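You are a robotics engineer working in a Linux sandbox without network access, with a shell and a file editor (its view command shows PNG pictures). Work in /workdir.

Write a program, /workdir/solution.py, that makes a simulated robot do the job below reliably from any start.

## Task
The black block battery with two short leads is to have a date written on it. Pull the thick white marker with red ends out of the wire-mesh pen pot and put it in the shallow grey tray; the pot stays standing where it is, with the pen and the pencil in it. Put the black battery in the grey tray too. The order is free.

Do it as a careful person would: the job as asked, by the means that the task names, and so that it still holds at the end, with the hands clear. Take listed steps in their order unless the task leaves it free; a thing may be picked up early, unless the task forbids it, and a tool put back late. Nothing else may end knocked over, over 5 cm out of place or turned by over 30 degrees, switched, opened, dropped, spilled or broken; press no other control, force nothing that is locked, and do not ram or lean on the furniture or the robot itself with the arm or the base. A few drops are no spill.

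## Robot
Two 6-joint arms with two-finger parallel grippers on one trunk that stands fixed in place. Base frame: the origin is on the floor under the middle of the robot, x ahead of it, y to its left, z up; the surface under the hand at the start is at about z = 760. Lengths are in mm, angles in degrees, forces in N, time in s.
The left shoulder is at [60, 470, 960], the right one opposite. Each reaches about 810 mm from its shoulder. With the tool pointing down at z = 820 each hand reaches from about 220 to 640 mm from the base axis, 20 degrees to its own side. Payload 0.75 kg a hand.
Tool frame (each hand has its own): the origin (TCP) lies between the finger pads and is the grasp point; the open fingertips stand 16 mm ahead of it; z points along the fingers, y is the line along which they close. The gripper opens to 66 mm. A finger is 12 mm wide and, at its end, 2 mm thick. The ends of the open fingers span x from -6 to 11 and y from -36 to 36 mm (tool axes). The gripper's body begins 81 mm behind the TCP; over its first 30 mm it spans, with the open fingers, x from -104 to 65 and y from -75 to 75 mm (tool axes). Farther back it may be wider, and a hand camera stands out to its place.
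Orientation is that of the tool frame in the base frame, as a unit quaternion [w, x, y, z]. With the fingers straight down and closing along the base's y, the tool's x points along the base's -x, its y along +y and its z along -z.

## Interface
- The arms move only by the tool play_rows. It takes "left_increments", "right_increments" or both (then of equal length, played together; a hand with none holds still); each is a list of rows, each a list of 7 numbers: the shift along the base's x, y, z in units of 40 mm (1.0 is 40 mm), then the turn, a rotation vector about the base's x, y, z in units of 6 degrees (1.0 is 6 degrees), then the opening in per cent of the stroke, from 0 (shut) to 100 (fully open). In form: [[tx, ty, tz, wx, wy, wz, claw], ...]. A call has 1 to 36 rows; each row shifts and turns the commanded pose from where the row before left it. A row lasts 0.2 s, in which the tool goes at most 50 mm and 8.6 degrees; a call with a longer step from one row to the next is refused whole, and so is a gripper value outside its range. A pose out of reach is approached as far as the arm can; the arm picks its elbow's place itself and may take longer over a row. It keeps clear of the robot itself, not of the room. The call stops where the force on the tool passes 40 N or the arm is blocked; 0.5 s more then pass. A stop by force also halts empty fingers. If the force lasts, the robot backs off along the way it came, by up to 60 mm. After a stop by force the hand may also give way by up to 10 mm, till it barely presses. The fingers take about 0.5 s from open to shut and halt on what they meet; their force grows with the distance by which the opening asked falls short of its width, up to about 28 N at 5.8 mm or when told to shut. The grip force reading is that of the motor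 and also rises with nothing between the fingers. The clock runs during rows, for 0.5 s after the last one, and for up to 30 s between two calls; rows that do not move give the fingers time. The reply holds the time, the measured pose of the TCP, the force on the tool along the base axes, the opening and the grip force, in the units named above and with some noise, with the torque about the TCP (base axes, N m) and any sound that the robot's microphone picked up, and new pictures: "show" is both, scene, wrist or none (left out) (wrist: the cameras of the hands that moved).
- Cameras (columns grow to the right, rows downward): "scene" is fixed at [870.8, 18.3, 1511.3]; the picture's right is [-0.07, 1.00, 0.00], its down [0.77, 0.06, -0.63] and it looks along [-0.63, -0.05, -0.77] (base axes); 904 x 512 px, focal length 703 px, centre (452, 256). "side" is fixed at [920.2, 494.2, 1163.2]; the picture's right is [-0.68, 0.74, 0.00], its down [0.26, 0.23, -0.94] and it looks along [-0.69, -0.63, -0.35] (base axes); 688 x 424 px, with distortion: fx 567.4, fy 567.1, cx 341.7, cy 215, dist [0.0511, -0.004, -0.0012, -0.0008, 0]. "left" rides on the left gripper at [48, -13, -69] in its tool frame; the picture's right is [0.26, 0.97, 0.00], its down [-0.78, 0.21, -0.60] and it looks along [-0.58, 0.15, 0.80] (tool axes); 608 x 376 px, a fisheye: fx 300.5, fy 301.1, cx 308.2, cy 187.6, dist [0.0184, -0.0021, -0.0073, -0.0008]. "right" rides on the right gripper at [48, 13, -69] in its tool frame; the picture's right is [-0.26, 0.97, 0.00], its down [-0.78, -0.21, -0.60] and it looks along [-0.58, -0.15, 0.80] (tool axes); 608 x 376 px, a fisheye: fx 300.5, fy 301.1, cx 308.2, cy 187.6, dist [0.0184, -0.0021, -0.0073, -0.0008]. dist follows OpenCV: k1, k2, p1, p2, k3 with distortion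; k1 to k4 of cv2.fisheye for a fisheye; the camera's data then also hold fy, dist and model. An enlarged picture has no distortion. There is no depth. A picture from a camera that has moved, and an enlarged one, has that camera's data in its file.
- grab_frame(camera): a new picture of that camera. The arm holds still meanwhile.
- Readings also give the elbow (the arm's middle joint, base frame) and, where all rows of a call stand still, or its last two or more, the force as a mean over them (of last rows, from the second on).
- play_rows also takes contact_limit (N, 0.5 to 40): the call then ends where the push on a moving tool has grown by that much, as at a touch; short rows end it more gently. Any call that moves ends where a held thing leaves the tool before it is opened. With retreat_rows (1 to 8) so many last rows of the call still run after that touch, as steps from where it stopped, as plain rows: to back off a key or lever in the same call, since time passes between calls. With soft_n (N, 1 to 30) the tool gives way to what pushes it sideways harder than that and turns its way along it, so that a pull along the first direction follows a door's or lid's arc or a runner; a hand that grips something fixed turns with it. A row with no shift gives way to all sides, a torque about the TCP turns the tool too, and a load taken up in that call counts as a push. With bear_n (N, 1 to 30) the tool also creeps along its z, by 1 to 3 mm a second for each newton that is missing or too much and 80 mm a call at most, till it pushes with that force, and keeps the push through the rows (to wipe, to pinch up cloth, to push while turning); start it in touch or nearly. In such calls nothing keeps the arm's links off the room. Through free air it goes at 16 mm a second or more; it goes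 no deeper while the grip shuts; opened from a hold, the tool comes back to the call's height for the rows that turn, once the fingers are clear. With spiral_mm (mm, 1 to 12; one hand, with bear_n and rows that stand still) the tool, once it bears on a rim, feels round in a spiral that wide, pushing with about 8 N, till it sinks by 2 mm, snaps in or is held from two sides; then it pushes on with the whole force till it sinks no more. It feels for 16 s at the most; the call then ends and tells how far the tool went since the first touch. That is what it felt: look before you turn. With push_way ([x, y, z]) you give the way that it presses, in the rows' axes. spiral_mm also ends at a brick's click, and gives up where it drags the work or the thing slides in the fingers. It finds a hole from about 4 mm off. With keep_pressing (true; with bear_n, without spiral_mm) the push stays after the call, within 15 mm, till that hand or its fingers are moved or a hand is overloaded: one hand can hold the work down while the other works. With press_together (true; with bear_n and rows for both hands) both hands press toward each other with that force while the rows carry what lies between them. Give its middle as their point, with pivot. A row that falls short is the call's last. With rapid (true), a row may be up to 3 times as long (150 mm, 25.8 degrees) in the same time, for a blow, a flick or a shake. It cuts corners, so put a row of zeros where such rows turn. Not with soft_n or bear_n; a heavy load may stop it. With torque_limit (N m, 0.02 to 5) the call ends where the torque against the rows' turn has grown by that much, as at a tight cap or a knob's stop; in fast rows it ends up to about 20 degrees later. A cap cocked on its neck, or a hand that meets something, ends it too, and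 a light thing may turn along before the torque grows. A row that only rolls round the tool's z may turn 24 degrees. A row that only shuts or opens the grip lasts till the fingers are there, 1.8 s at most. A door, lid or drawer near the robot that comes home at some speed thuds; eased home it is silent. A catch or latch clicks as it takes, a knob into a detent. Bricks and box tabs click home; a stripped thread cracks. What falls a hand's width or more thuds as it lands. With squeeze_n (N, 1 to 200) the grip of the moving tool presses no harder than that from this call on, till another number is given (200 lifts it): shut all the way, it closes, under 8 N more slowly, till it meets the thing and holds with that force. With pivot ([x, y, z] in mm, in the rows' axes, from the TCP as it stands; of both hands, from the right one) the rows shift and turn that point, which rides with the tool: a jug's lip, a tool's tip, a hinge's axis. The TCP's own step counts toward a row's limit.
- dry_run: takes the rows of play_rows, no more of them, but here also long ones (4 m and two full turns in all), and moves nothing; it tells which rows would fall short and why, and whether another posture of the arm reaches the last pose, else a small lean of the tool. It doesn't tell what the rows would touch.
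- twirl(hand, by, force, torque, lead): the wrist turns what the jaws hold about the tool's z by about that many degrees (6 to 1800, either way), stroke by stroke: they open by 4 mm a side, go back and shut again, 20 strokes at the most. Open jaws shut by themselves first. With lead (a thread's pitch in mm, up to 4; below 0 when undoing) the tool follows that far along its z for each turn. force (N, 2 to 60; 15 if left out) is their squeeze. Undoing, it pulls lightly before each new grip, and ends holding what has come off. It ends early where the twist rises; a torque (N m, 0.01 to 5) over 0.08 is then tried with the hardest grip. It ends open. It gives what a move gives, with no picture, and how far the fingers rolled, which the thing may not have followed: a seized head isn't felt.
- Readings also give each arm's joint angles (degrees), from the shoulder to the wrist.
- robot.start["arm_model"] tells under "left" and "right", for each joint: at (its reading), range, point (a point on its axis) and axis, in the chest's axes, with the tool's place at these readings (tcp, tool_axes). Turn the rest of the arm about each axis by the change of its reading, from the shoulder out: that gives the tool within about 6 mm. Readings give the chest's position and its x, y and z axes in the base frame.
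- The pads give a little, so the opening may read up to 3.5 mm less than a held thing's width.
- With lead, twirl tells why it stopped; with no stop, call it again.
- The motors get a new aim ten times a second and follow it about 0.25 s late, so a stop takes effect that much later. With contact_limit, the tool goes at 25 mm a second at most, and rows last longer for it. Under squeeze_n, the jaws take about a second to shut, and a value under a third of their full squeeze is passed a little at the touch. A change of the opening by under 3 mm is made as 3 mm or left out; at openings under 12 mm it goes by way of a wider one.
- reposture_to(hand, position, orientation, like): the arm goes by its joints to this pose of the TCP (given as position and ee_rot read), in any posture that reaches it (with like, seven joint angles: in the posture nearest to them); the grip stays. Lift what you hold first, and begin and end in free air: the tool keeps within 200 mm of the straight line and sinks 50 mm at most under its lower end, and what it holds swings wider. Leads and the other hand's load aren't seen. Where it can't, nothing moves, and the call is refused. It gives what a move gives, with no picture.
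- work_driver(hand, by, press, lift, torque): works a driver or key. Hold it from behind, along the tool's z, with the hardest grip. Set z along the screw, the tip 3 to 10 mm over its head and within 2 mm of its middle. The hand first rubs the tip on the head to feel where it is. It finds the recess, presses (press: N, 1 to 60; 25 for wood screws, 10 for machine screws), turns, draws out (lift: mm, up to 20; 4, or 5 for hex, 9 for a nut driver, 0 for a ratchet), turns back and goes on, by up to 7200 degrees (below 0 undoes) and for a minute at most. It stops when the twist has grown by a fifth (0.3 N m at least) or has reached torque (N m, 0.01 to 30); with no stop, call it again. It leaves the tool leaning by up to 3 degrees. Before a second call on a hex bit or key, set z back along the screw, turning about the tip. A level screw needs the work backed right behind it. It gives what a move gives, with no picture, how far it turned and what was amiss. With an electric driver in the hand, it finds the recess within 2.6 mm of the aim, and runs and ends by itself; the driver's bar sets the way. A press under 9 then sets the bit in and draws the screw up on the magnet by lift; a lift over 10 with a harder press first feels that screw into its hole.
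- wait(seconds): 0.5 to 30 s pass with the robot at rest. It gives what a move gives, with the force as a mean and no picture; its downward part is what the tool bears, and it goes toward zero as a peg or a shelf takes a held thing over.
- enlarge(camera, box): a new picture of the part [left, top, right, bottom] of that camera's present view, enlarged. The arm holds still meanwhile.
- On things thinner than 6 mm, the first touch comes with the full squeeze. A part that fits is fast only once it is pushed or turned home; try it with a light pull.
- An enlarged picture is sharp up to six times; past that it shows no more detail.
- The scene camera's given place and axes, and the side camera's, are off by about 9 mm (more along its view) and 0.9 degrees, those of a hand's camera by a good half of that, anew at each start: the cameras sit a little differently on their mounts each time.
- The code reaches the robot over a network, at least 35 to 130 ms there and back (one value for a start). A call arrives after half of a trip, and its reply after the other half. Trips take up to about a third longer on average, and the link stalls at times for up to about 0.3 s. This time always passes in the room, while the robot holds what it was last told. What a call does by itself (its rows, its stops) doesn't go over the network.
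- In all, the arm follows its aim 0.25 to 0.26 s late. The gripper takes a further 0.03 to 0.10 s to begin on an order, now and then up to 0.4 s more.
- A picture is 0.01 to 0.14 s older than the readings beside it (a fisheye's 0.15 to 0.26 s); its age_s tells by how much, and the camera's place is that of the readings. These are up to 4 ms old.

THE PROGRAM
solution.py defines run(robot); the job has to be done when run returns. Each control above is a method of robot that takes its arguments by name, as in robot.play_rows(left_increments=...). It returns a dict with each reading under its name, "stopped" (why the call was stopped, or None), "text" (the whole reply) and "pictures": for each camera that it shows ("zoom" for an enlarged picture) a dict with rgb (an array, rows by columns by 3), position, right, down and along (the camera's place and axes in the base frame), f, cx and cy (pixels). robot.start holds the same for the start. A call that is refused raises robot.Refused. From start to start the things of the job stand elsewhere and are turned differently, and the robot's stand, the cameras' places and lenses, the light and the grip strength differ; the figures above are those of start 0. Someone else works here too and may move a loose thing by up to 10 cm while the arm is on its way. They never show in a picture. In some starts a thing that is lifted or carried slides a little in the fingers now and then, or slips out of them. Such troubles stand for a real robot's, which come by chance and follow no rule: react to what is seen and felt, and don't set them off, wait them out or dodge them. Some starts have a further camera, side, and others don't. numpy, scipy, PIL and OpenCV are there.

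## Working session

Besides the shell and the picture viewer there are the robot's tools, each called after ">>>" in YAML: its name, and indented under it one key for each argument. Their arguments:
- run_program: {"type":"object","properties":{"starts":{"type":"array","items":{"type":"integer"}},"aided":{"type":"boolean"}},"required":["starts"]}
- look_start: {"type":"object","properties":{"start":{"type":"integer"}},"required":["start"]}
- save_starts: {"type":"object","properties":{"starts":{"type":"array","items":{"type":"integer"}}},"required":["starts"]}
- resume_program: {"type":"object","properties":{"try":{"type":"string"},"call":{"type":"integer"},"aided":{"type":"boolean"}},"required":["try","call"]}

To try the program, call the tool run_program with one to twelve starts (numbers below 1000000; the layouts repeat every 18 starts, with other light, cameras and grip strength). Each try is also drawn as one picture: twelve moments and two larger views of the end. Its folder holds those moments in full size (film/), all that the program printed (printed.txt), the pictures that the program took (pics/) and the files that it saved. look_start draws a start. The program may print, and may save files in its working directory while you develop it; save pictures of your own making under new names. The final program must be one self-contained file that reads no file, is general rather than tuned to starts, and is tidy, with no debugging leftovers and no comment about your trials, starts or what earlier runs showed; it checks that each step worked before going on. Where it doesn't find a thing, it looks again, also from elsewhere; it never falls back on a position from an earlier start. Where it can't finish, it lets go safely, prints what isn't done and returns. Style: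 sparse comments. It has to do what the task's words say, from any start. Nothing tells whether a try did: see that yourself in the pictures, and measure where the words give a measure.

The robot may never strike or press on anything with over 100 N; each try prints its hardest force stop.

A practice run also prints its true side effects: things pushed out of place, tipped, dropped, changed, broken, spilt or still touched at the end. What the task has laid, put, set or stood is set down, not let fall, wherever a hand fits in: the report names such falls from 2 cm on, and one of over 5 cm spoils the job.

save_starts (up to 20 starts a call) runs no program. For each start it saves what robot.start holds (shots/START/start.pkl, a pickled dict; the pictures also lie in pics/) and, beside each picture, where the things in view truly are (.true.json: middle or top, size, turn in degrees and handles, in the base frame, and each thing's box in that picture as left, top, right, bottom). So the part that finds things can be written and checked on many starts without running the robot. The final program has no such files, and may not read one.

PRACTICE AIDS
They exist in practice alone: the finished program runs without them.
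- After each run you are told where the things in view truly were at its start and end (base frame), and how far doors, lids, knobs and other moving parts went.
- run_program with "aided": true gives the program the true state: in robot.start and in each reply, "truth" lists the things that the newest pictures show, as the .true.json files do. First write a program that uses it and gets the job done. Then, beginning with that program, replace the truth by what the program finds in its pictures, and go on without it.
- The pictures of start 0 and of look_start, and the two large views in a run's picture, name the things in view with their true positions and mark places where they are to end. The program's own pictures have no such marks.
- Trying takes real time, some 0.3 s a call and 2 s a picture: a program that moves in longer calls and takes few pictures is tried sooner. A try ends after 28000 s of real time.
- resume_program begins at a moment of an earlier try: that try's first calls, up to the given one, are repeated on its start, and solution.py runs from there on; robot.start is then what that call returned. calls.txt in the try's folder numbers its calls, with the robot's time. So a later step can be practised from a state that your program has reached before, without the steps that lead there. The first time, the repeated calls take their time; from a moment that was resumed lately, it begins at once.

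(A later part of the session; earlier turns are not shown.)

```bash
cd /workdir && cat src/f_job.py
```

```text
ROUNDS = 16
CLOSE_UP = {"spread": (12, 12, 8, 3, 3, 10), "least_seen": 0.7}


def yaw_between(thing, seen):
    return 0.0 if thing.upright else (bearing_of(seen.axis) - bearing_of(thing.axis) + 90) % 180 - 90


def displacement(thing, seen):
    """The shift and the turn about the vertical that take a thing to where it is seen."""
    return pose(seen.centre, turn(UP, yaw_between(thing, seen))) @ pose(-thing.centre)


def plausible(thing):
    return thing is not None and thing.score > 0.6 * thing.kind.sure


def at_pot(thing, pot):
    ends = apply(thing.pose, [-20 * AHEAD, 20 * AHEAD]) * (1, 1, 0)
    return pot is not None and distance_to_line(pot.centre * (1, 1, 0), *ends).min() < 40


class Job:
    def __init__(self, robot):
        self.robot = robot
        self.arms = [Arm(robot, side) for side in ("left", "right")]
        self.cameras = [name for name in ("scene", "side") if name in robot.start["pictures"]]
        self.eyes = [np.array(robot.start["pictures"][name]["position"], float) for name in self.cameras]
        self.things, self.laid, self.mistakes, self.failed_grips = Things(), {}, [], []
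        self.attempt, self.tries = None, {BATTERY: 0, MARKER: 0}

    def other(self, arm):
        return self.arms[arm is self.arms[0]]

    def fixed_view(self, camera):
        return View(self.robot.grab_frame(camera=camera)["pictures"][camera])

    def enlarged(self, camera, view, point, radius):
        middle, half = view.project(point), radius * view.scale(point)
        box = np.clip([middle - half, middle + half], 0, view.size).round().astype(int)
        if camera is None or (box[1] - box[0]).min() < 16:
            return view
        return View(self.robot.enlarge(camera=camera, box=box.ravel().tolist())["pictures"]["zoom"], view.white)

    def views(self):
        """The fixed cameras; then these again with the arms aside; then the hand cameras over the table."""
        for again in (False, True):
            if again and not any([self.park(arm) for arm in self.arms]):
                break
            for camera in self.cameras:
                yield camera, self.fixed_view(camera)
        middle = self.things.middles().mean(0)
        for arm in sorted(self.arms, key=lambda arm: apart(arm.shoulder, middle)):
            self.park(self.other(arm))
            towards = bearing_of(middle - arm.shoulder)
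            for bearing, radius in ((towards, 430), (towards + 30, 430), (towards - 30, 430), (towards, 300)):
                arm.opening = STROKE
                spot = arm.shoulder + radius * heading(bearing) + 50 * UP
                arm.travel(pose(spot, turn(UP, bearing) @ turn(LEFT, -20) @ DOWN), self.things.obstacles(), 30)
                yield None, arm.look()

    def doubts(self, thing):
        """How often a hand has failed to find the thing about here."""
        return sum(other.kind is thing.kind and apart(other.centre, thing.centre) < 40 for other in self.mistakes)

    def checked(self, camera, view, guess):
        """A candidate, judged anew in an enlarged picture, or else by how sharply the hand camera shows it."""
        near = self.enlarged(camera, view, guess.centre, guess.kind.size[0] / 2 + 26)
        if near is view:
            guess = guess.scored(min(1.0, view.scale(guess.centre)))
        elif guess.kind is BATTERY:
            guess = battery_at(near, guess.centre)
        else:
            guess = judged_marker(near, guess, spread=(6, 6, 4, 3, 3, 4))
            guess = sighted_at(near, guess, guess.centre[2] + FLOOR - lowest(guess.pose, body_box(MARKER)))
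        laid = self.laid.get(guess.kind)
        return guess.scored(1.3 if laid and apart(guess.centre, laid.centre) < 60 else 1)

    def sightings(self, camera, view, wanted):
        """The best candidate of each kind in one view."""
        pot, seen = best(find_pots(view)), []
        if plausible(pot) and wanted & {POT, MARKER}:
            near = self.enlarged(camera, view, pot.centre + 30 * UP, 105)
            pot = best([pot, judged_pot(near, pot, 8)])
            seen += [*pens_in_pot(near, pot), *filter(plausible, [marker_in_pot(near, pot)])]
        seen += filter(plausible, [pot, find_tray(view)])
        pot = pot if pot and pot.score > 0.45 else self.things.get(POT)
        for kind, find in ((BATTERY, find_batteries), (MARKER, find_lying_markers)):
            if kind not in wanted or any(thing.kind is kind and thing.score > kind.sure for thing in seen):
                continue
            guesses = [guess for guess in find(view, **({} if camera else CLOSE_UP)) if not at_pot(guess, pot)]
            for guess in sorted(guesses, key=lambda guess: -guess.score)[:3]:
                if guess.score > 0.15 and plausible(guess := self.checked(camera, view, guess)):
                    seen.append(guess.scored(0.75 ** max(0, self.doubts(guess) - 1)))
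                    if seen[-1].score > 0.85:
                        break
        debug("seen", camera, *map(show, seen))  # DEBUG
        return {thing.kind: thing for thing in sorted(seen, key=lambda thing: thing.score)}

    def survey(self):
        """Find everything afresh.

        Each camera is a little off, so later views are laid over the first, and what stands in the pot goes with the pot.
        """
        found, things, wanted = {}, {}, {TRAY, POT, BATTERY, MARKER, PEN, PENCIL}
        for camera, view in self.views():
            seen = self.sightings(camera, view, wanted)
            shifts = [found[kind].centre - seen[kind].centre for kind in (POT, TRAY) if kind in seen and kind not in wanted]
            shift = next((shift for shift in shifts if norm(shift) < 70), 0)
            for kind in wanted & seen.keys():
                thing = seen[kind].moved(-seen[POT].centre if seen[kind].upright else shift)
                found[kind] = best(filter(None, [found.get(kind), thing]))
            things = {kind: thing.moved(found[POT].centre) if thing.upright else thing for kind, thing in found.items()}
            wanted -= {kind for kind, thing in found.items() if thing.score > kind.sure}
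            self.things.update(things)
            if camera == "scene":
                overview = view, [link for arm in self.arms for link in arm.links()]
            if wanted <= {PEN, PENCIL}:
                break
        for kind in self.things.keys() - things.keys():
            del self.things[kind]
        self.things.offset = 0
        self.things.chart(*overview)

    def park(self, arm):
        goal = parking(arm, self.things.middles(), self.eyes)
        if np.allclose(goal, arm.pose) or norm(goal[:3, 3] - arm.pose[:3, 3]) < 40:
            return False
        arm.travel(goal, self.things.obstacles(), 30)
        return True

    def plan(self, thing, ready=None):
        """The easiest grip, and whether it takes the thing to the tray or only to where the other arm takes over."""
        cheapest, choice = np.inf, None
        detour = 45 * (1 + (thing.kind is MARKER) + 2 * (thing.kind in self.laid))
        for arm in self.arms:
            def effort(grip):
                failures, changed = sum(map(grip.like, self.failed_grips)), ready is not None and not grip.like(ready)
                return grip.cost + 0.03 * norm(turn_between(arm.pose, grip.pose)) + 25 * max(0, failures - 1) + 50 * changed

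            options = sorted(grips(arm, thing, self.things)[:600], key=effort)
            for to_tray in (True, False):
                for grip in options[:80 if to_tray else 20]:
                    cost = effort(grip) + (0 if to_tray else detour)
                    if cost < cheapest:
                        cost += rest(grip, squeezed(thing, grip.pose), self.things, to_tray)[0]
                        if cost < cheapest:
                            cheapest, choice = cost, (grip, to_tray)
        if not choice:
            raise Setback(f"the {thing.kind.name} is out of reach")
        debug("plan", choice[0].arm.side, "cost", round(choice[0].cost), round(cheapest), "tray" if choice[1] else "relay",  # DEBUG
              choice[0].pose[:3, 3].round(), "z", choice[0].pose[:3, 2].round(2), "y", choice[0].pose[:3, 1].round(2))  # DEBUG
        return choice

    def seek(self, arm, thing):
        """Find the thing in the hand camera. Only there is its place known closely enough to grip it."""
        view = arm.look()
        if thing.kind is BATTERY:
            guesses = [levelled(guess) for guess in find_batteries(view, **CLOSE_UP)]
        elif thing.upright:
            guesses = find_plugs(view, thing)
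        else:
            guesses = find_lying_markers(view, yaws=bearing_of(thing.axis) + np.arange(-21, 22, 3), **CLOSE_UP)
        debug("seek", *map(show, guesses))  # DEBUG
        # The cameras disagree, but a big difference more likely means that the thing has been moved.
        reach, yaw = (75, 90) if self.doubts(thing) else (40, 25)
        seen = best(guess.scored(1 - apart(guess.centre, thing.centre) / 400) for guess in guesses
                    if apart(guess.centre, thing.centre) < reach and abs(yaw_between(thing, guess)) <= yaw)
        if not seen or seen.score < 0.28:
            self.mistakes.append(thing)
            raise Setback(f"the {thing.kind.name} is not where it was seen")
        ground = FLOOR if seen.upright else TABLE
        seen = arm.grounded(seen, seen.centre[2] + ground - lowest(seen.pose, body_box(seen.kind)))
        self.things.shift(seen.centre - thing.centre)
        self.things[thing.kind] = seen

    def track(self, arm, thing):
        """Find the thing again from close by, and tell how it lies off its expected pose."""
        view = arm.look()
        if thing.kind is BATTERY:
            seen = battery_about(view, thing, 12, **CLOSE_UP)
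        elif thing.upright:
            seen = best([judged_plug(view, thing, 8), *find_plugs(view, thing)])
        else:
            judged = partial(judged_marker, view, reach=7, spread=(8, 8, 5, 2, 2, 4), least_seen=0.5)
            seen = best(judged(thing.moved(shift)) for shift in grid((0, -8, 8), (0, -8, 8), [0]))
        debug("track", show(seen), (seen.centre - thing.centre).round(1), turn_between(thing.pose, seen.pose).round(1))  # DEBUG
        if not plausible(seen) or norm(seen.centre - thing.centre) > 22:
            raise Setback(f"the {thing.kind.name} is not before the fingers")
        return displacement(thing, arm.grounded(seen, thing.centre[2]))

    def approach(self, kind):
        """Bring a hand before the thing, and choose the grip by what it sees there; a far thing may prove nearer."""
        thing = self.things[kind]
        inward = min(((arm.shoulder - thing.centre) * (1, 1, 0) for arm in self.arms), key=norm)
        grip, to_tray = self.plan(thing.moved(unit(inward) * np.clip(norm(inward) - 675, 0, 70)))
        for _ in range(4):
            self.attempt = aim = grip
            self.park(self.other(aim.arm))
            aim.arm.opening = STROKE
            aim.arm.travel(vantage(aim.pose, self.things[kind]), self.things.obstacles())
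            self.seek(aim.arm, self.things[kind])
            grip, to_tray = self.plan(self.things[kind], aim)
            if grip.like(aim) and norm((grip.pose - aim.pose)[:3, 3]) < 45:
                return grip, to_tray
        raise Setback(f"the {kind.name} does not keep its place")

    def pick(self, kind, grip):
        arm, thing = grip.arm, self.things[kind]
        goal, leeway = (grip.pose, (5, 4.5, 4.5)) if thing.upright else (raised(grip.pose, 8), (6, 4.5, 9))
        span = np.ptp(apply(inv(grip.pose) @ thing.pose, block(*kind.size))[:, 1])
        arm.opening, arm.engaged = max(GRIP_OPENING, span + 12), True
        arm.settle(backed(goal, 75), 8)
        arm.settle(backed(goal, 40), 4)
        for attempt in range(4):
            change = self.track(arm, thing)
            self.things.shift(apply(change, thing.centre[None])[0] - thing.centre)
            goal, thing = change @ goal, replace(thing, pose=change @ thing.pose)
            miss = (inv(arm.pose) @ goal)[:3, 3]
            debug("miss", miss.round(1))  # DEBUG
            if (np.abs(miss) < leeway).all() or arm.leaning or attempt == 3:
                break
            arm.settle(goal, 3.5, step=8)
        if (np.abs(miss) > 2 * np.array(leeway)).any():
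            raise Setback(f"the fingers did not get round the {kind.name}")
        if not thing.upright:
            arm.feel_down()
            debug("touch", round(arm.bottom(arm.pose) - TABLE, 1), "rise", round(arm.rise, 1))  # DEBUG
            arm.correct_height(TABLE - arm.bottom(arm.pose))
        arm.grip(0)
        debug("width", arm.width)  # DEBUG
        if not 0.65 < arm.width / kind.size[1] < 1.3:
            raise Setback(f"the fingers did not close on the {kind.name}")
        arm.held = squeezed(thing, arm.pose)
        self.laid.pop(kind, None)
        if thing.upright:
            self.draw_out(arm, thing)
        else:
            arm.settle(raised(arm.pose, carrying_height(kind) - 5), 12)
        del self.things[kind]

    def draw_out(self, arm, marker):
        """Lift in short steps, so that the soft arm keeps its line; then draw back from the pens."""
        way, start = unit(marker.axis + UP), arm.pose
        start = pose(4 * unit((self.things[POT].centre - marker.centre) * (1, 1, 0))) @ start
        for _ in range(10):
            risen = (arm.pose - start)[:3, 3] @ way
            if risen > POT_RIM - FLOOR + 22:
                return arm.settle(pose(-70 * unit(start[:3, 2] * (1, 1, 0))) @ arm.pose, 30)
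            arm.settle(pose((risen + 25) * way) @ start, 30, step=12)
        raise Setback("the marker does not come out of the pot")

    def held_seen(self, arm, view):
        """The marker is long, so it matters if it has slid or swung in the fingers."""
        if arm.held.kind is MARKER:
            held = Thing(MARKER, arm.pose @ arm.held.pose)
            judged = partial(judged_marker, view, spread=(5,) * 6, least_seen=0.5)
            seen = best(judged(held.moved(slide * held.axis, swing * arm.pose[:3, 1]))
                        for slide, swing in grid((0, -8, -16), (0, -12, 12)))
            debug("held", round(seen.score, 2), ((inv(arm.pose) @ seen.pose - arm.held.pose)[:3, 3]).round(1),  # DEBUG
                  (turn_between(held.pose, seen.pose) @ arm.pose[:3, :3]).round(1))  # DEBUG
            if seen.score > MARKER.sure:
                arm.held = squeezed(seen, arm.pose)

    def tray_seen(self, arm):
        """Find where the held thing is over the tray. The hand is never turned quite as it reads, so the tray's turn is kept."""
        found, height = False, arm.pose[2, 3] + 15
        for last in (False, False, True):
            view, tray = arm.look(), self.things[TRAY]
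            self.held_seen(arm, view)
            held = arm.pose @ arm.held.pose
            view.free &= ~ndimage.binary_dilation(view.area(apply(held, block(*arm.held.kind.size))), iterations=10)
            seen = tray_below(view, tray)
            debug("tray", show(seen), (seen.centre - tray.centre).round(1), turn_between(tray.pose, seen.pose).round(1), third_wall(view, seen.pose).round())  # DEBUG
            fits = seen.score > 0.6 and norm(turn_between(tray.pose, seen.pose)) < 13
            if fits:
                shift = (held - tray.pose @ inv(seen.pose) @ held)[:3, 3]
                self.things.shift(shift)
                arm.correct_height(-shift[2])
                debug("aligned", show(self.things[TRAY]), shift.round(1))  # DEBUG
            found |= fits
            goal = lookout(arm, view, seen if fits else tray, self.things.obstacles(TRAY), height)
            if last or fits and third_wall(view, seen.pose) > 35 or norm((goal - arm.pose)[:3, 3]) < 12:
                return found
            arm.travel(goal, self.things.obstacles())

    def tray_stands(self):
        """Ask the fixed cameras; if the tray has been moved, take it from them anew, with what lies in it."""
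        tray = self.things[TRAY]
        for camera in self.cameras:
            seen = find_tray(self.fixed_view(camera))
            debug("tray", camera, seen and show(seen))  # DEBUG
            if seen and seen.score > 0.4:
                seen = seen.moved(self.things.offset)
                if apart(seen.centre, tray.centre) < 25 and abs(yaw_between(tray, seen)) < 8:
                    return True
                for kind in [*filter(self.things.stowed, self.laid), TRAY]:
                    self.things[kind] = replace(self.things[kind], pose=displacement(tray, seen) @ self.things[kind].pose)
                break
        return False

    def lay(self, grip, to_tray, leeway):
        arm, held, kind, tray = grip.arm, grip.arm.held, grip.arm.held.kind, self.things[TRAY]
        goal = rest(grip, held, self.things, to_tray)[1]
        if goal is None:
            raise Setback(f"there is no room for the {kind.name}")
        arm.travel(raised(goal, carrying_height(kind)), self.things.obstacles())
        if not to_tray:
            self.held_seen(arm, arm.look())
        elif not self.tray_seen(arm) and not self.tray_stands():
            raise Setback("the tray is not where it was seen")
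        goal = self.things[TRAY].pose @ inv(tray.pose) @ goal @ held.pose @ inv(arm.held.pose)
        debug("goal", goal[:3, 3].round(), (goal @ arm.held.pose)[:3, 3].round(), "z", goal[:3, 2].round(2), arm.slack(goal).round())  # DEBUG
        arm.settle(raised(goal, 42), 6, vias=[[*goal[:2, 3], arm.pose[2, 3]]])
        if not arm.set_down(goal, leeway):
            arm.move(raised(goal, 60))
            raise Setback(f"the {kind.name} did not come to rest where it should")
        self.things[kind] = self.laid[kind] = Thing(kind, arm.pose @ arm.held.pose)
        arm.release(release_opening(kind))

    def place(self, grip, to_tray):
        """An early touch is the tray's rim, or, if it comes again, a thing that has slid in the fingers.

        Where the tray fails again and again, the thing goes on the table, to be taken anew.
        """
        for attempt in range(5):
            try:
                return self.lay(grip, to_tray and attempt < 3, 18 if to_tray and not attempt else 34)
            except Setback as setback:
                if not grip.arm.held or attempt == 4:
                    raise
                print(f"Trying again: {setback}")

    def retire(self, arm):
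        """Set down whatever is held, draw the open hand back and take the arm aside."""
        with suppress(Setback, self.robot.Refused):
            if arm.held:
                arm.feel_down()
        with suppress(Setback, self.robot.Refused):
            if arm.engaged:
                arm.release(max(arm.opening, arm.width + 16))
            self.park(arm)

    def due(self, kind):
        """What has fallen into the tray, or may hang on its rim by a lead, is taken up again and set down properly."""
        untidy = kind not in self.laid or kind is BATTERY and self.things.margin(kind) < LEADS + 1
        return not self.things.stowed(kind) or untidy and self.tries[kind] < 6

    def work(self):
        searches = 0
        for _ in range(ROUNDS):
            self.attempt = None
            for arm in self.arms:
                self.retire(arm)
            try:
                self.survey()
                due = list(filter(self.due, self.tries))
                ready = [kind for kind in due if {kind, TRAY, POT} <= self.things.keys()]
                searches += not ready
                if not due or searches > 1:
                    return
                if ready:
                    kind = min(ready, key=lambda kind: self.tries[kind] // 4)
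                    self.tries[kind] += 1
                    grip, to_tray = self.approach(kind)
                    self.pick(kind, grip)
                    self.place(grip, to_tray)
            except (Setback, self.robot.Refused) as setback:
                print(f"Trying again: {setback}")
                if self.attempt:
                    self.failed_grips.append(self.attempt)


def run(robot):
    robot = watched(robot)  # DEBUG
    job = Job(robot)
    job.work()
    for arm in job.arms:
        job.retire(arm)
    undone = [kind.name for kind in (BATTERY, MARKER) if not job.things.stowed(kind)]
    print(f"Not done: the tray does not hold the {' or the '.join(undone)}." if undone else "Both lie in the tray.")
```

```bash
cd /workdir && cat src/a_view.py src/b_fit.py
```

```text
"""Put the marker from the pen pot and the black battery into the grey tray."""
from contextlib import suppress
from dataclasses import dataclass, replace
from functools import cached_property, partial
from itertools import product

import cv2
import numpy as np
from numpy.linalg import inv, norm
from scipy import ndimage
from scipy.linalg import block_diag
from scipy.spatial.transform import Rotation

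TABLE = 760.0
AHEAD, LEFT, UP = np.eye(3)


def unit(v):
    return v / (norm(v, axis=-1, keepdims=True) + 1e-12)


def heading(degrees):
    a = np.radians(degrees)
    return np.stack([np.cos(a), np.sin(a), np.zeros_like(a)], -1)


def bearing_of(way):
    return np.degrees(np.arctan2(way[..., 1], way[..., 0]))


def turn(axis, degrees):
    return Rotation.from_rotvec(np.radians(degrees)[..., None] * axis).as_matrix()


def pose(centre=(0, 0, 0), axes=np.eye(3)):
    centre, axes = np.asarray(centre, float), np.asarray(axes, float)
    matrix = np.zeros(np.broadcast_shapes(centre.shape[:-1], axes.shape[:-2]) + (4, 4))
    matrix[..., :3, :3], matrix[..., :3, 3], matrix[..., 3, 3] = axes, centre, 1
    return matrix


def apply(poses, points):
    return points @ np.swapaxes(poses[..., :3, :3], -1, -2) + poses[..., None, :3, 3]


def grid(*ranges):
    return np.array(list(product(*ranges)), float)


def block(length, width, height, rounding=0.0):
    arc = heading(np.arange(0, 91, 30) if rounding else np.zeros(1)) * rounding
    quarter = arc + [length / 2 - rounding, width / 2 - rounding, height / 2]
    return np.concatenate([quarter * signs for signs in product((-1, 1), repeat=3)])


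def cylinder(radius, low, high):
    ring = heading(np.arange(0, 360, 12)) * radius
    return np.concatenate([ring + low * UP, ring + high * UP])


class View:
    """A picture with its camera; colours are taken relative to the table's white."""

    def __init__(self, picture, white=None, shift=0.0):
        self.picture = picture
        self.eye = np.array(picture["position"], float) + shift
        self.axes = np.array([picture[k] for k in ("right", "down", "along")], float)
        self.focal = np.array([picture["f"], picture.get("fy", picture["f"])])
        self.middle = np.array([picture["cx"], picture["cy"]]) - 0.5
        self.fisheye = picture.get("model") == "fisheye"
        rgb = cv2.GaussianBlur(picture["rgb"].astype(np.float32), (0, 0), 0.7)
        self.size = np.array(rgb.shape[1::-1])
        self.free = np.ones(rgb.shape[:2], bool)
        self.white = self.table_white(rgb) if white is None else white
        self.tone = rgb / self.white + np.float32(0.01)

    def table_white(self, rgb):
        spots = grid(range(200, 800, 10), range(-800, 800, 10), [TABLE])
        pixels = self.project(spots)
        pixels = pixels[self.shows(pixels)].astype(int)
        colours = rgb[pixels[:, 1], pixels[:, 0]] if len(pixels) > 300 else rgb[::4, ::4].reshape(-1, 3)
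        level = colours.sum(1)
        top = np.percentile(level, 90)
        return np.median(colours[(level >= 0.8 * top) & (level <= top)], 0) + 1

    def project(self, points):
        c = (points - self.eye) @ self.axes.T
        k = self.picture.get("dist")
        if self.fisheye:
            r = np.hypot(c[..., :1], c[..., 1:2]) + 1e-9
            angle = np.arctan2(r, c[..., 2:])
            flat = c[..., :2] / r * angle * np.polyval([*k[3::-1], 1], np.minimum(angle, 1.3) ** 2)
        else:
            flat = c[..., :2] / np.maximum(c[..., 2:], 1e-3)
            if k is not None:
                r2 = np.minimum((flat ** 2).sum(-1, keepdims=True), 1.5)
                flat = flat * np.polyval([k[4], k[1], k[0], 1], r2)
        return flat * self.focal + self.middle

    def ray(self, pixel):
        aim = np.array(pixel, float)
        for _ in range(8):
            flat = (aim - self.middle) / self.focal
            r = np.hypot(*flat)
            local = [*(flat * np.sinc(r / np.pi)), np.cos(r)] if self.fisheye else [*flat, 1]
            ray = unit(local @ self.axes)
            aim += pixel - self.project(self.eye + 100 * ray)
        return ray

    def at_height(self, pixel, z):
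        ray = self.ray(pixel)
        return self.eye + ray * (z - self.eye[2]) / min(ray[2], -1e-3)

    def shows(self, pixels, border=1):
        inside = np.clip(pixels, border, self.size - 1 - border)
        return (inside == pixels).all(-1) & self.free[inside[..., 1].astype(int), inside[..., 0].astype(int)]

    def area(self, corners):
        """The pixels that a convex body covers."""
        rim = self.project(outline(self, corners)[0] @ corners).clip(-5000, 5000)
        return cv2.fillPoly(np.zeros(self.free.shape, np.uint8), [rim.round().astype(np.int32)], 1) > 0

    def scale(self, point):
        """Pixels to the millimetre at a point."""
        d = point - self.eye
        return self.focal[0] / max(norm(d) if self.fisheye else d @ self.axes[2], 1.0)

    def read(self, image, pixels):
        return ndimage.map_coordinates(image, [pixels[..., 1], pixels[..., 0]], np.float32, order=1, mode="nearest")

    def sample(self, image, points):
        pixels = self.project(points)
        return self.read(image, pixels) * self.shows(pixels)

    @cached_property
    def level(self):
        return self.tone.mean(2)

    @cached_property
    def dark(self):
        return -np.sqrt(self.level)

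    @cached_property
    def bluish(self):
        soft = cv2.GaussianBlur(self.tone, (0, 0), 1.5)
        return np.log(soft[..., 2] / soft[..., 0])

    @cached_property
    def red(self):
        r, g, b = np.moveaxis(self.tone, 2, 0)
        return (r - np.maximum(g, b)) / (r + 0.05)

    @cached_property
    def red_light(self):
        return self.red * (self.tone[..., 0] + 0.05)

    @cached_property
    def yellow(self):
        r, g, b = np.moveaxis(self.tone, 2, 0)
        return (np.minimum(r, g) - b) / (g + 0.1)

    @cached_property
    def blue(self):
        r, g, b = np.moveaxis(self.tone, 2, 0)
        return (b - np.maximum(r, g)) / (b + 0.1)


def outline(view, corners, count=64):
    """Weights that turn corners into points along their outline: a closed loop's own, else the convex one."""
    rays = unit(corners - view.eye)
    ahead = unit(rays.mean(0))
    across = unit(np.cross(view.axes[1], ahead))
    flat = rays @ np.array([across, np.cross(ahead, across)]).T / (rays @ ahead).clip(0.05)[:, None]
    ring = cv2.convexHull(np.float32(flat * 1000), returnPoints=False)[:, 0]
    ring = np.arange(len(corners)) if np.allclose(corners[0], corners[-1]) else np.append(ring, ring[0])
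    run = np.append(0, np.cumsum(norm(np.diff(flat[ring], axis=0), axis=1)))
    along = np.interp((np.arange(count) + 0.5) / count * run[-1], run, np.arange(len(ring)))
    edge, part = along.astype(int), along[:, None] % 1
    pick = np.eye(len(corners))
    start, end = pick[ring[edge]], pick[ring[edge + 1]]
    return start + part * (end - start), end - start


def find_edges(view, image, points, tangents, reach):
    """Where the image drops most steeply along the outward normal of each point."""
    pixels = view.project(points)
    tangents = unit(view.project(points + 0.01 * tangents) - pixels)
    normals = np.stack([tangents[:, 1], -tangents[:, 0]], 1)
    steps = np.linspace(-reach, reach, 2 * int(np.clip(4 * reach, 8, 40)) + 1)
    line = pixels[:, None] + steps[:, None] * normals[:, None]
    span = max(1.5, reach / 12, 0.7 * view.scale(points.mean(0))) * normals[:, None]
    drop = sum(view.read(image, line + k * tangents[:, None] - span)
               - view.read(image, line + k * tangents[:, None] + span) for k in (-1, 0, 1)) / 3
    drop *= view.shows(line, 3)
    best = (drop * (1 - 0.3 * (steps / reach) ** 2)).argmax(1)
    strength = drop[np.arange(len(best)), best] * (np.abs(steps[best]) < reach)
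    return pixels + steps[best, None] * normals, normals, strength


def fit(view, image, parts, spread, reach, contrast, least_seen=1.0):
    """Fit the outlines of parts(change) to the image's edges.

    Gives the change and the share of the visible outline that lies on an edge.
    """
    spread = np.array(spread, float)
    step = np.zeros(len(spread))
    scale = view.scale(np.concatenate(parts(step)).mean(0))
    tight = max(2.0, 0.8 * scale)
    for span in np.geomspace(max(reach * scale, 1.5 * tight), 1.5 * tight, 6):
        bodies = parts(step * spread)
        mix, tangent = (block_diag(*m) for m in zip(*(outline(view, body) for body in bodies)))
        corners = np.concatenate(bodies)
        found, normals, strength = find_edges(view, image, mix @ corners, tangent @ corners, span)
        trust = np.clip(strength / contrast, 0, 1) ** 2

        def misfit(at):
            return ((view.project(mix @ np.concatenate(parts(at * spread))) - found) * normals).sum(1)

        miss = misfit(step)
        slope = np.stack([misfit(step + 1e-3 * d) - miss for d in np.eye(len(step))], 1) / 1e-3
        change = np.zeros(len(step))
        for width in (span, span / 2, span / 4, span / 4):
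            weight = trust / (1 + ((miss + slope @ change) / width) ** 2) ** 2 / (span / 2) ** 2
            normal = slope.T @ (slope * weight[:, None]) + np.eye(len(step))
            change = -np.linalg.solve(normal, slope.T @ (miss * weight) + step)
        step += change
    met = (trust * (np.abs(misfit(step)) < max(1.2, 0.7 * scale))).mean()
    seen = view.shows(view.project(mix @ corners), 3).mean()
    return step * spread, float(min(met / max(seen, least_seen), 1))
```

```bash
cd /workdir && cat src/c_find.py; cat build.py; cat dev/ed.py dev/e32.py dev/pl2.py
```

```text
@dataclass(frozen=True, eq=False)
class Kind:
    """A thing's size (x is its long axis), and the convex parts that stand out in a View's channels by these contrasts."""
    name: str
    size: tuple
    parts: list
    contrasts: dict
    sure: float


BATTERY = Kind("battery", (42, 20.5, 20), [block(42, 20.5, 20)], {"dark": 0.12}, 0.72)
MARKER = Kind("marker", (135, 17, 17), [], {"red": 0.15, "red_light": 0.08}, 0.5)
TRAY = Kind("tray", (200, 150, 25), [block(200, 150, 25, 12)], {"dark": 0.06}, 0.56)
POT = Kind("pot", (80, 80, 98), [cylinder(39.5, -49, 49)], {"dark": 0.05}, 0.55)
PEN = Kind("pen", (142, 11, 11), [], {}, 0.5)
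PENCIL = Kind("pencil", (172, 8, 8), [], {}, 0.5)
CAP, PLUG = (9, -20.5, -66.5), (8.35, 60, 67.5)  # the marker's red ends: radius, inner and outer rim
TRAY_FLOOR = (97, 72)
FLOOR = TABLE + 4
POT_RIM = TABLE + POT.size[2]
POT_INSIDE = 37.5


@dataclass(frozen=True, eq=False)
class Thing:
    kind: Kind
    pose: np.ndarray
    score: float = 0.0

    @property
    def centre(self):
        return self.pose[:3, 3]

    @property
    def axis(self):
        return self.pose[:3, 0]

    @property
    def upright(self):
        return abs(self.axis[2]) > 0.6

    def moved(self, shift, swing=(0, 0, 0)):
        axes = Rotation.from_rotvec(swing, degrees=True).as_matrix() @ self.pose[:3, :3]
        return replace(self, pose=pose(self.centre + shift, axes))

    def scored(self, factor):
        return replace(self, score=float(self.score * factor))

    def corners(self, change):
        moved = self.moved(change[:3], change[3:])
        return [apply(moved.pose, part) for part in self.kind.parts]

    def fitted(self, view, reach, spread=(20, 20, 0.1, 0.1, 0.1, 15), least_seen=1.0):
        thing = self
        for (channel, contrast), span in zip(self.kind.contrasts.items(), (reach, 0)):
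            change, support = fit(view, getattr(view, channel), thing.corners, spread, span, contrast, least_seen)
            thing = replace(thing.moved(change[:3], change[3:]), score=support)
        return thing

    def area(self, view, grow=0):
        corners = np.concatenate(self.kind.parts)
        corners = corners + (corners - corners.mean(0)) * 2 * grow / np.ptp(corners, axis=0)
        return view.area(apply(self.pose, corners)) & view.free


def mean(values):
    return values.mean() if values.size else 0.0


def best(things):
    return max(things, key=lambda thing: thing.score, default=None)


def apart(a, b):
    return norm((a - b)[..., :2], axis=-1)


def standing(kind, spot, yaw=0.0):
    return Thing(kind, pose([spot[0], spot[1], TABLE + kind.size[2] / 2], turn(UP, yaw)))


def plug_of(marker):
    return marker.centre + 63.5 * marker.axis


def sighted_at(view, thing, z):
    """The thing slid along the line of sight till its middle is this high."""
    return thing.moved(view.at_height(view.project(thing.centre), z) - thing.centre)


def levelled(thing):
    """The thing turned the least bit that puts one of its faces flat."""
    normals = np.concatenate([thing.pose[:3, :3].T, -thing.pose[:3, :3].T])
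    top = normals[normals[:, 2].argmax()]
    return thing.moved(0, unit(np.cross(top, UP)) * np.degrees(np.arccos(min(top[2], 1))))


CELL = 4
PLAN = grid(range(-100, 900, CELL), range(-1250, 1250, CELL), [0]).reshape(1000 // CELL, -1, 3)
STENCIL = grid(*[range(-140, 141, CELL)] * 2, [0]).reshape(280 // CELL + 1, -1, 3)


def from_above(view, image, z):
    pixels = view.project(PLAN + z * UP).clip(-9, 9999).astype(np.float32)
    return cv2.remap(np.float32(image & view.free), pixels, None, cv2.INTER_LINEAR)


def share(plan, stencil):
    return cv2.filter2D(plan, -1, np.float32(stencil / stencil.sum()), borderType=cv2.BORDER_CONSTANT)


def peaks(score, least, count=3):
    cells = np.argwhere((score == ndimage.maximum_filter(score, 21)) & (score > least))
    return sorted(map(tuple, cells), key=lambda cell: -score[cell])[:count]


def blobs(mask):
    mask = ndimage.binary_opening(mask, np.ones((3, 3)))
    _, _, stats, middles = cv2.connectedComponentsWithStats(mask.astype(np.uint8))
    return zip(middles[1:], stats[1:, cv2.CC_STAT_AREA])


def spots(view, mask, smallest, largest):
    """Places just over the table, within an arm's reach, of the mask's blobs of this many square millimetres."""
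    for middle, area in blobs(mask & view.free):
        spot = view.at_height(middle, TABLE + 10)
        near = spot[0] > -100 and np.hypot(spot[0] - 60, abs(spot[1]) - 470) < 850
        if near and smallest < area / view.scale(spot) ** 2 < largest:
            yield spot


def from_all_sides(judge, thing, step, yaws):
    """A shadow or a gleam can draw an outline aside, so a middling fit is begun anew round about."""
    if not 0.15 < thing.score < 0.85:
        return thing
    return best([thing, *(judge(thing.moved(step * heading(way), yaw * UP)) for way in range(0, 360, 60) for yaw in yaws)])


def tray_grey(view):
    return (view.bluish > 0.05) & (view.bluish < 0.3) & (view.level > 0.3) & (view.level < 1.05)


def find_tray(view):
    def judged(guess, reach=20):
        tray = guess.fitted(view, reach, (20, 20, 8, 0.5, 0.5, 15))
        tray = tray.scored(min(1.0, 2 * mean(tray_grey(view)[tray.area(view, -10)])))
        return levelled(sighted_at(view, tray, guess.centre[2]))

    grey = from_above(view, tray_grey(view), TABLE + 12)
    yaws, scores = np.arange(0.0, 180, 10), []
    for yaw in yaws:
        beyond = (np.abs(STENCIL @ turn(UP, yaw))[..., :2] - (100, 75)).max(-1)
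        scores.append(share(grey, beyond < 0) - 0.7 * share(grey, (beyond > 10) & (beyond < 25)))
    yaw = yaws[np.argmax(scores, 0)]
    tray = best(judged(standing(TRAY, PLAN[cell], yaw[cell] + turned))
                for cell in peaks(np.max(scores, 0), 0.2, 2) for turned in (0, 45, 90, 135))
    return tray and from_all_sides(partial(judged, reach=6), from_all_sides(judged, tray, 28, (0, 90)), 6, (0,))


def tray_below(view, tray):
    """A hand camera shows only a part of the tray, and the rim's tint more plainly than its shade."""
    rim = replace(tray, kind=replace(TRAY, contrasts={"bluish": 0.06}))
    how = {"spread": (20, 20, 12, 5, 5, 5), "least_seen": 0.12}
    fits = [rim.moved(shift).fitted(view, 15, **how) for shift in grid(*[range(-50, 51, 25)] * 2, [0])]
    seen = best(seen.scored(1 - apart(seen.centre, tray.centre) / 200) for seen in fits)
    return replace(seen.fitted(view, 3, **how), kind=TRAY)


def third_wall(view, tray_poses):
    """How many millimetres would show of the third best of the tray's walls; it takes three to fix its pose."""
    along = np.linspace(-0.88, 0.88, 16)
    walls = [grid(along, [side], [1])[:, order] for side in (-1, 1) for order in ((0, 1, 2), (1, 0, 2))]
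    walls = np.array(walls) * TRAY.size / 2
    shown = view.shows(view.project(apply(tray_poses[..., None, :, :], walls)), 8)
    return np.sort(shown.mean(-1) * norm(np.ptp(walls, axis=1), axis=1))[..., 1]


def judged_pot(view, pot, reach=12):
    pot = pot.fitted(view, reach)
    upper, level = pot.moved(25 * UP).area(view), view.level[pot.area(view, -4)]
    sticks = sum(min(1.0, (colour[upper] > 0.15).sum() / view.scale(pot.centre) ** 2 / 60)
                 for colour in (view.yellow, view.blue))
    return pot.scored((0.3 + 0.35 * sticks) * min(1.0, 1.5 * mean((level > 0.2) & (level < 0.85))))


def find_pots(view):
    soft = cv2.GaussianBlur(view.level, (0, 0), 1.5)
    grey, bare = (soft > 0.2) & (soft < 0.8) & ~((view.bluish > 0.08) & tray_grey(view)), soft > 0.8
    radius = norm(STENCIL, axis=-1)
    score = sum(share(from_above(view, grey, TABLE + z), radius < 36) for z in (5, 45, 90)) / 3
    score += 0.7 * share(from_above(view, bare, TABLE + 10), (radius > 46) & (radius < 58))
    for colour in (view.yellow, view.blue):
        score += 0.15 * np.minimum(1, 40 * share(from_above(view, colour > 0.15, TABLE + 100), radius < 48))
    return [judged_pot(view, standing(POT, PLAN[cell] + step * unit(PLAN[cell] - view.eye * (1, 1, 0))))
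            for cell in peaks(score, 0.7) for step in (-18, 0, 18)]


def judged_battery(view, battery, reach=5, **how):
    battery = battery.fitted(view, reach, **how)
    black = (view.level < 0.5) & (np.ptp(view.tone, axis=2) < 0.3 * view.level + 0.04)
    body, around = battery.area(view, -2), battery.area(view, 12) & ~battery.area(view, 3)
    alone = mean(view.level[around] > 1.6 * mean(view.level[body]) + 0.05)
    lead = min(1.0, (view.red[around | body] > 0.25).sum() / view.scale(battery.centre) ** 2 / 6)
    return battery.scored(min(1.0, mean(black[body]) / 0.85) ** 2 * np.clip((alone - 0.4) / 0.35, 0, 1)
                          * (0.9 + 0.1 * lead))


def battery_about(view, guess, reach=5, **how):
    battery = judged_battery(view, guess, reach, **how)
    return from_all_sides(partial(judged_battery, view, reach=4, **how), battery, 6, (-10, 10))


def battery_at(view, spot, **how):
    guesses = [standing(BATTERY, spot, yaw) for yaw in np.arange(0.0, 180, 15)]
    return battery_about(view, min(guesses, key=lambda guess: mean(view.level[guess.area(view)])), **how)


def find_batteries(view, **how):
    found = []
    for limit in (0.25, 0.45):
        for spot in spots(view, view.level < limit, 400, 2200):
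            if not any(other.score > 0.6 and apart(other.centre, spot) < 15 for other in found):
                found.append(battery_at(view, spot, **how))
    return found


def stick(kind, foot, way, score=0.0):
    across = unit(np.cross(UP, way + 1e-3 * AHEAD))
    up = unit(np.cross(way, across))
    return Thing(kind, pose(foot + kind.size[0] / 2 * way, np.stack([way, np.cross(up, way), up], 1)), score)


def colour_along(view, colour, feet, ways, *stretches):
    """How strongly a colour shows at each set of distances along the lines from these feet."""
    colour = cv2.GaussianBlur(colour, (0, 0), 3 * view.scale(feet.mean(0)))
    return [np.mean([view.sample(colour, feet + step * ways) for step in steps], 0) for steps in stretches]


def likeliest_marker(view, feet, ways, odds):
    """Of the markers that run from these feet along these ways, the one whose red ends the picture shows best."""
    along = ((view.eye - feet) * ways).sum(1, keepdims=True)
    near = feet + 7 * (along < 131) * unit(view.eye - feet - along * ways)
    red = (view.red - view.yellow.clip(0)).clip(0, 0.6)
    cap, plug, rest = colour_along(view, red, near, ways, range(5, 45, 9), (131,), (-14, 60, 85, 112, 147))
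    plug[~view.shows(view.project(near + 131 * ways))] = 0.1
    pick = np.argmax(odds * np.sqrt((cap + 0.05) * (plug + 1e-3)) * (1 - rest))
    return stick(MARKER, feet[pick], ways[pick])


def tinted(view, tint, marker, start, end, unseen=1.0):
    """How well a stretch of the marker's near side has a tint, from 0 to 1; a gleam may cover some of it."""
    side = unit(np.cross(marker.axis, view.eye - marker.centre))
    flank = grid(np.linspace(start, end, 6), (-4, 0, 4), [7.5]) @ [marker.axis, side, np.cross(side, marker.axis)]
    pixels = view.project(marker.centre + flank)
    pixels = pixels[view.shows(pixels)].round().astype(int)
    return min(1.0, tint[pixels[:, 1], pixels[:, 0]].mean() / 0.75) if len(pixels) else unseen


def red_end(eye, radius, inner, outer):
    """Its outline as it shows from a place in the marker's frame; the barrel hides the far side of the inner rim."""
    facing, half = bearing_of(eye[1:]), np.degrees(np.arccos(min(radius / norm(eye[1:]), 1)))
    first = heading(facing + np.linspace(half, -half, 13)) * radius + inner * UP
    second = heading(facing + np.linspace(-half, half - 360 * (eye[0] / outer > 1), 13)) * radius + outer * UP
    return np.vstack([first, second, first[0]])[::int(np.sign(outer)), [2, 0, 1]]


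def fitted_ends(view, marker, ends, *args, **how):
    eye = apply(inv(marker.pose), view.eye[None])[0]
    shown = replace(marker, kind=replace(MARKER, parts=[red_end(eye, *end) for end in ends]))
    return replace(shown.fitted(view, *args, **how), kind=MARKER)


def judged_plug(view, marker, reach, spread=(12, 12, 12, 0.1, 0.1, 0.1)):
    marker = fitted_ends(view, marker, [PLUG], reach, spread, 0.7)
    return marker.scored(tinted(view, view.red > 0.25, marker, 62, 66, 0))


def judged_marker(view, marker, reach=5, **how):
    marker = fitted_ends(view, marker, [CAP, PLUG], reach, **how)
    red = (view.red > 0.25) & (view.yellow < 0.2)
    white = (view.level > 0.4) & (np.ptp(view.tone, axis=2) < 0.25 * view.level)
    return marker.scored(np.prod([tinted(view, tint, marker, *stretch)
                                  for tint, stretch in ((red, (-60, -26)), (white, (-10, 52)), (red, (62, 66)))]))


def stands_in(pot, kind):
    """The feet and ways of a stick that stands free on the pot's floor, or leans on its rim."""
    room = POT_INSIDE - kind.size[1] / 2
    places = grid(*[range(-34, 35, 4)] * 2, [0])
    places = places[norm(places, axis=1) <= room]
    rests = room * heading(np.arange(0, 360, 10)) + (POT_RIM - FLOOR) * UP
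    ways = np.concatenate([np.tile(UP, (len(places), 1)), unit(rests[:, None] - places).reshape(-1, 3)])
    return np.tile(places, (len(rests) + 1, 1)) + [*pot.centre[:2], FLOOR], ways


def marker_in_pot(view, pot):
    feet, ways = stands_in(pot, MARKER)
    guess = likeliest_marker(view, feet, ways, np.where(ways[:, 2] == 1, 1.15, 1))
    judged = partial(judged_plug, view, reach=4, spread=(4, 4, 2, 0.1, 0.1, 0.1))
    marker = from_all_sides(judged, judged(guess), 5, (0,))
    return marker.scored(0.6 + 0.4 * tinted(view, view.red > 0.12, marker, -55, -26))


def pens_in_pot(view, pot):
    """The pen and the pencil; a stretch that another stick may hide counts a little."""
    sticks = np.max([view.blue, view.yellow, view.red], 0) > 0.15
    for kind, colour, start, end in ((PEN, view.blue, 47, 134), (PENCIL, view.yellow, 12, 146)):
        feet, ways = stands_in(pot, kind)
        middle, ends, beyond = colour_along(view, np.maximum(colour > 0.15, 0.2 * sticks), feet, ways,
                                            np.linspace(start, end, 12), (start + 5, end - 5), (start - 5, end + 5))
        score = (middle + ends - beyond) / 1.5
        yield stick(kind, feet[score.argmax()], ways[score.argmax()], score.max())


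def lying_marker(view, cap, yaws=range(0, 360, 3), **how):
    """A marker with its cap about here; one end may lie up on something."""
    yaw, slope, rise, back = grid(yaws, (0, -0.17, 0.17), (0, -12, 12), (16, 23, 30)).T
    ways, sight = unit(heading(yaw) + slope[:, None] * UP), cap - view.eye
    feet = cap + (rise - 108 * np.minimum(slope, 0))[:, None] * sight / sight[2] - back[:, None] * ways
    guess = likeliest_marker(view, feet, ways, 0.85 ** (slope != 0) * 0.93 ** (rise != 0))
    return judged_marker(view, guess, **{"spread": (10, 10, 4, 3, 3, 6), **how})


def find_lying_markers(view, **how):
    return [lying_marker(view, cap, **how) for cap in spots(view, view.red > 0.25, 180, 1300)]


def find_plugs(view, marker):
    """The marker shifted so that its plug lies on one of the red blobs."""
    plug = plug_of(marker)
    found = []
    for middle, area in blobs((view.red > 0.25) & view.free):
        ray = view.ray(middle)
        spot = view.eye + ray * ((plug - view.eye) @ ray)
        if norm(spot - plug) < 130 and 50 < area / view.scale(spot) ** 2 < 700:
            found.append(judged_plug(view, marker.moved(spot - plug), 6))
    return found
import glob,sys
s=''.join(open(f).read() for f in sorted(glob.glob('/workdir/src/*.py')))
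if 'final' in sys.argv: s=''.join(l for l in s.splitlines(True) if not l.rstrip().endswith('# DEBUG'))
else: s+=open('/workdir/dev/dbg.py').read()+f'\n_MODE = {sys.argv[-1]!r}\n'
open('/workdir/solution.py','w').write(s)
def sub(f,a,b):
    f='/workdir/src/'+{'a':'a_view','b':'b_fit','c':'c_find','d':'d_arm','e':'e_plan','f':'f_job'}[f]+'.py'
    s=open(f).read(); assert s.count(a)==1,(f,a,s.count(a)); open(f,'w').write(s.replace(a,b))
# parking against the scene cameras of all saved starts: how much of the work area do the parked arms hide
from pl import *
from rl import *
import os
ids=sorted(int(x) for x in os.listdir('shots'))
def hidden(arm,eye,pts):
    el,wr=arm.posture(arm.pose)[:2];J=[arm.shoulder-130*UP,arm.shoulder,el,wr,arm.pose[:3,3]]
    B=np.concatenate([np.linspace(a,b,14) for a,b in zip(J,J[1:])]+[np.linspace(wr,apply(arm.pose,[[-95,0,-110]])[0],6)])
    return distance_to_line(B,np.broadcast_to(eye,pts.shape),pts).min(1)
for i in ids+[224]:
    if i==224: st=FakeRobot('033_start224').start
    else: st=load(i)
    R=types.SimpleNamespace(start=st);J=Job(R);th=things(i%18);J.things.update(th);pts=np.array([th[k].centre for k in(TRAY,POT,BATTERY)])
    row=[]
    for arm in J.arms:
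        arm.pose=raised(pose(th[BATTERY].centre,DOWN),120);arm.pose=parking(arm,J.things.middles(),J.eyes)
        row.append((round(bearing_of(arm.pose[:3,3]-arm.shoulder)),[hidden(arm,e,pts).round().astype(int).tolist() for e in J.eyes]))
    if min(min(r[1][0]) for r in row)<85: print(i,i%18,np.round(J.eyes).tolist(),row)
print(len(ids))
# offline: plans and carrying paths with the chart from a run's scene picture
from rl import *
from pl import things as true_things, Fake
import time
S.debug=lambda *a:0
def run(d):
    L=runlog(d);i=int(d.split('start')[1]);p=lay(i%18)['pen pot'];R=turn(UP,p['yaw']+90)
    c=np.array(p['centre'])*(1,1,0)+R@[150,320,0];torch=c+np.concatenate([cylinder(15,z,z+15) for z in (775,805,837)])
    k=[k for k,l in enumerate(L) if l[0]=='grab_frame' and 'scene' in l[2]['pictures']][-1]
    J=Job(Fake(i%18));v=View(pic(d,L,k));last=[l[2] for l in L[:k] if 'left_position' in l[2]][-1]
    for a in J.arms: a.note(last)
    th=true_things(i%18);t=true_at(L,k,'parts tray');th[TRAY]=standing(TRAY,t['centre'],t['yaw'])
    pot=best(find_pots(v));sh=(pot.centre-p['centre'])*(1,1,0);sh*=norm(sh)<60
    J.things.update(th);J.things.shift(sh);J.things.chart(v,[l for a in J.arms for l in a.links()]);J.things.shift(-sh)
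    top=J.things.clutter[J.things.clutter[:,2]>845]
    print('---',d,i%18,'points',len(J.things.clutter),'torch',apart(top,c).min().round())
    for kd in (BATTERY,BATTERY,BATTERY,MARKER):
        if J.things.stowed(kd): continue
        t0=time.time();th=J.things[kd];g,pl=J.plan(th);held=squeezed(th,g.pose);arm=g.arm
        cost,goal=rest(g,held,J.things,pl);del J.things[kd];t1=time.time()
        arm.held=held;arm.opening=0;arm.width=kd.size[1]
        arm.pose=pose(-70*unit(g.pose[:3,2]*(1,1,0)))@raised(g.pose,121) if th.upright else raised(g.pose,45);sl0=arm.slack(arm.pose)
        got={};arm.settle=lambda goal,w,step,**c:got.update(c);arm.reposture=lambda g:got.update(vias=(),spin='REPOSTURE')
        up=raised(goal,carrying_height(kd));arm.travel(up,J.things.obstacles())
        P=path(arm.pose,up,np.linspace(0,1,120),got['vias'],got['spin'] if got['spin']!='REPOSTURE' else 0)
        obs=[torch,surface(J.things[POT]),surface(J.things[TRAY]),SHELF]
        print('  ',kd.name[:3],arm.side[0],'T' if pl else 'R','c',round(g.cost),round(cost),'sl',sl0.round(),arm.slack(goal).round(),'len',norm(np.diff(P[:,:3,3],axis=0),axis=1).sum().round(),'spin',got['spin'],'zmax',P[:,2,3].max().round(),'gaps',arm.gaps(P,obs,arm.width,held).min(1).round(),'rest torch',arm.gaps(goal[None],[torch],30,held).round().item(),f'{t1-t0:.1f}+{time.time()-t1:.1f}s')
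        J.things[kd]=Thing(kd,goal@held.pose);arm.held=None
for d in sys.argv[1:]: run(d)
```

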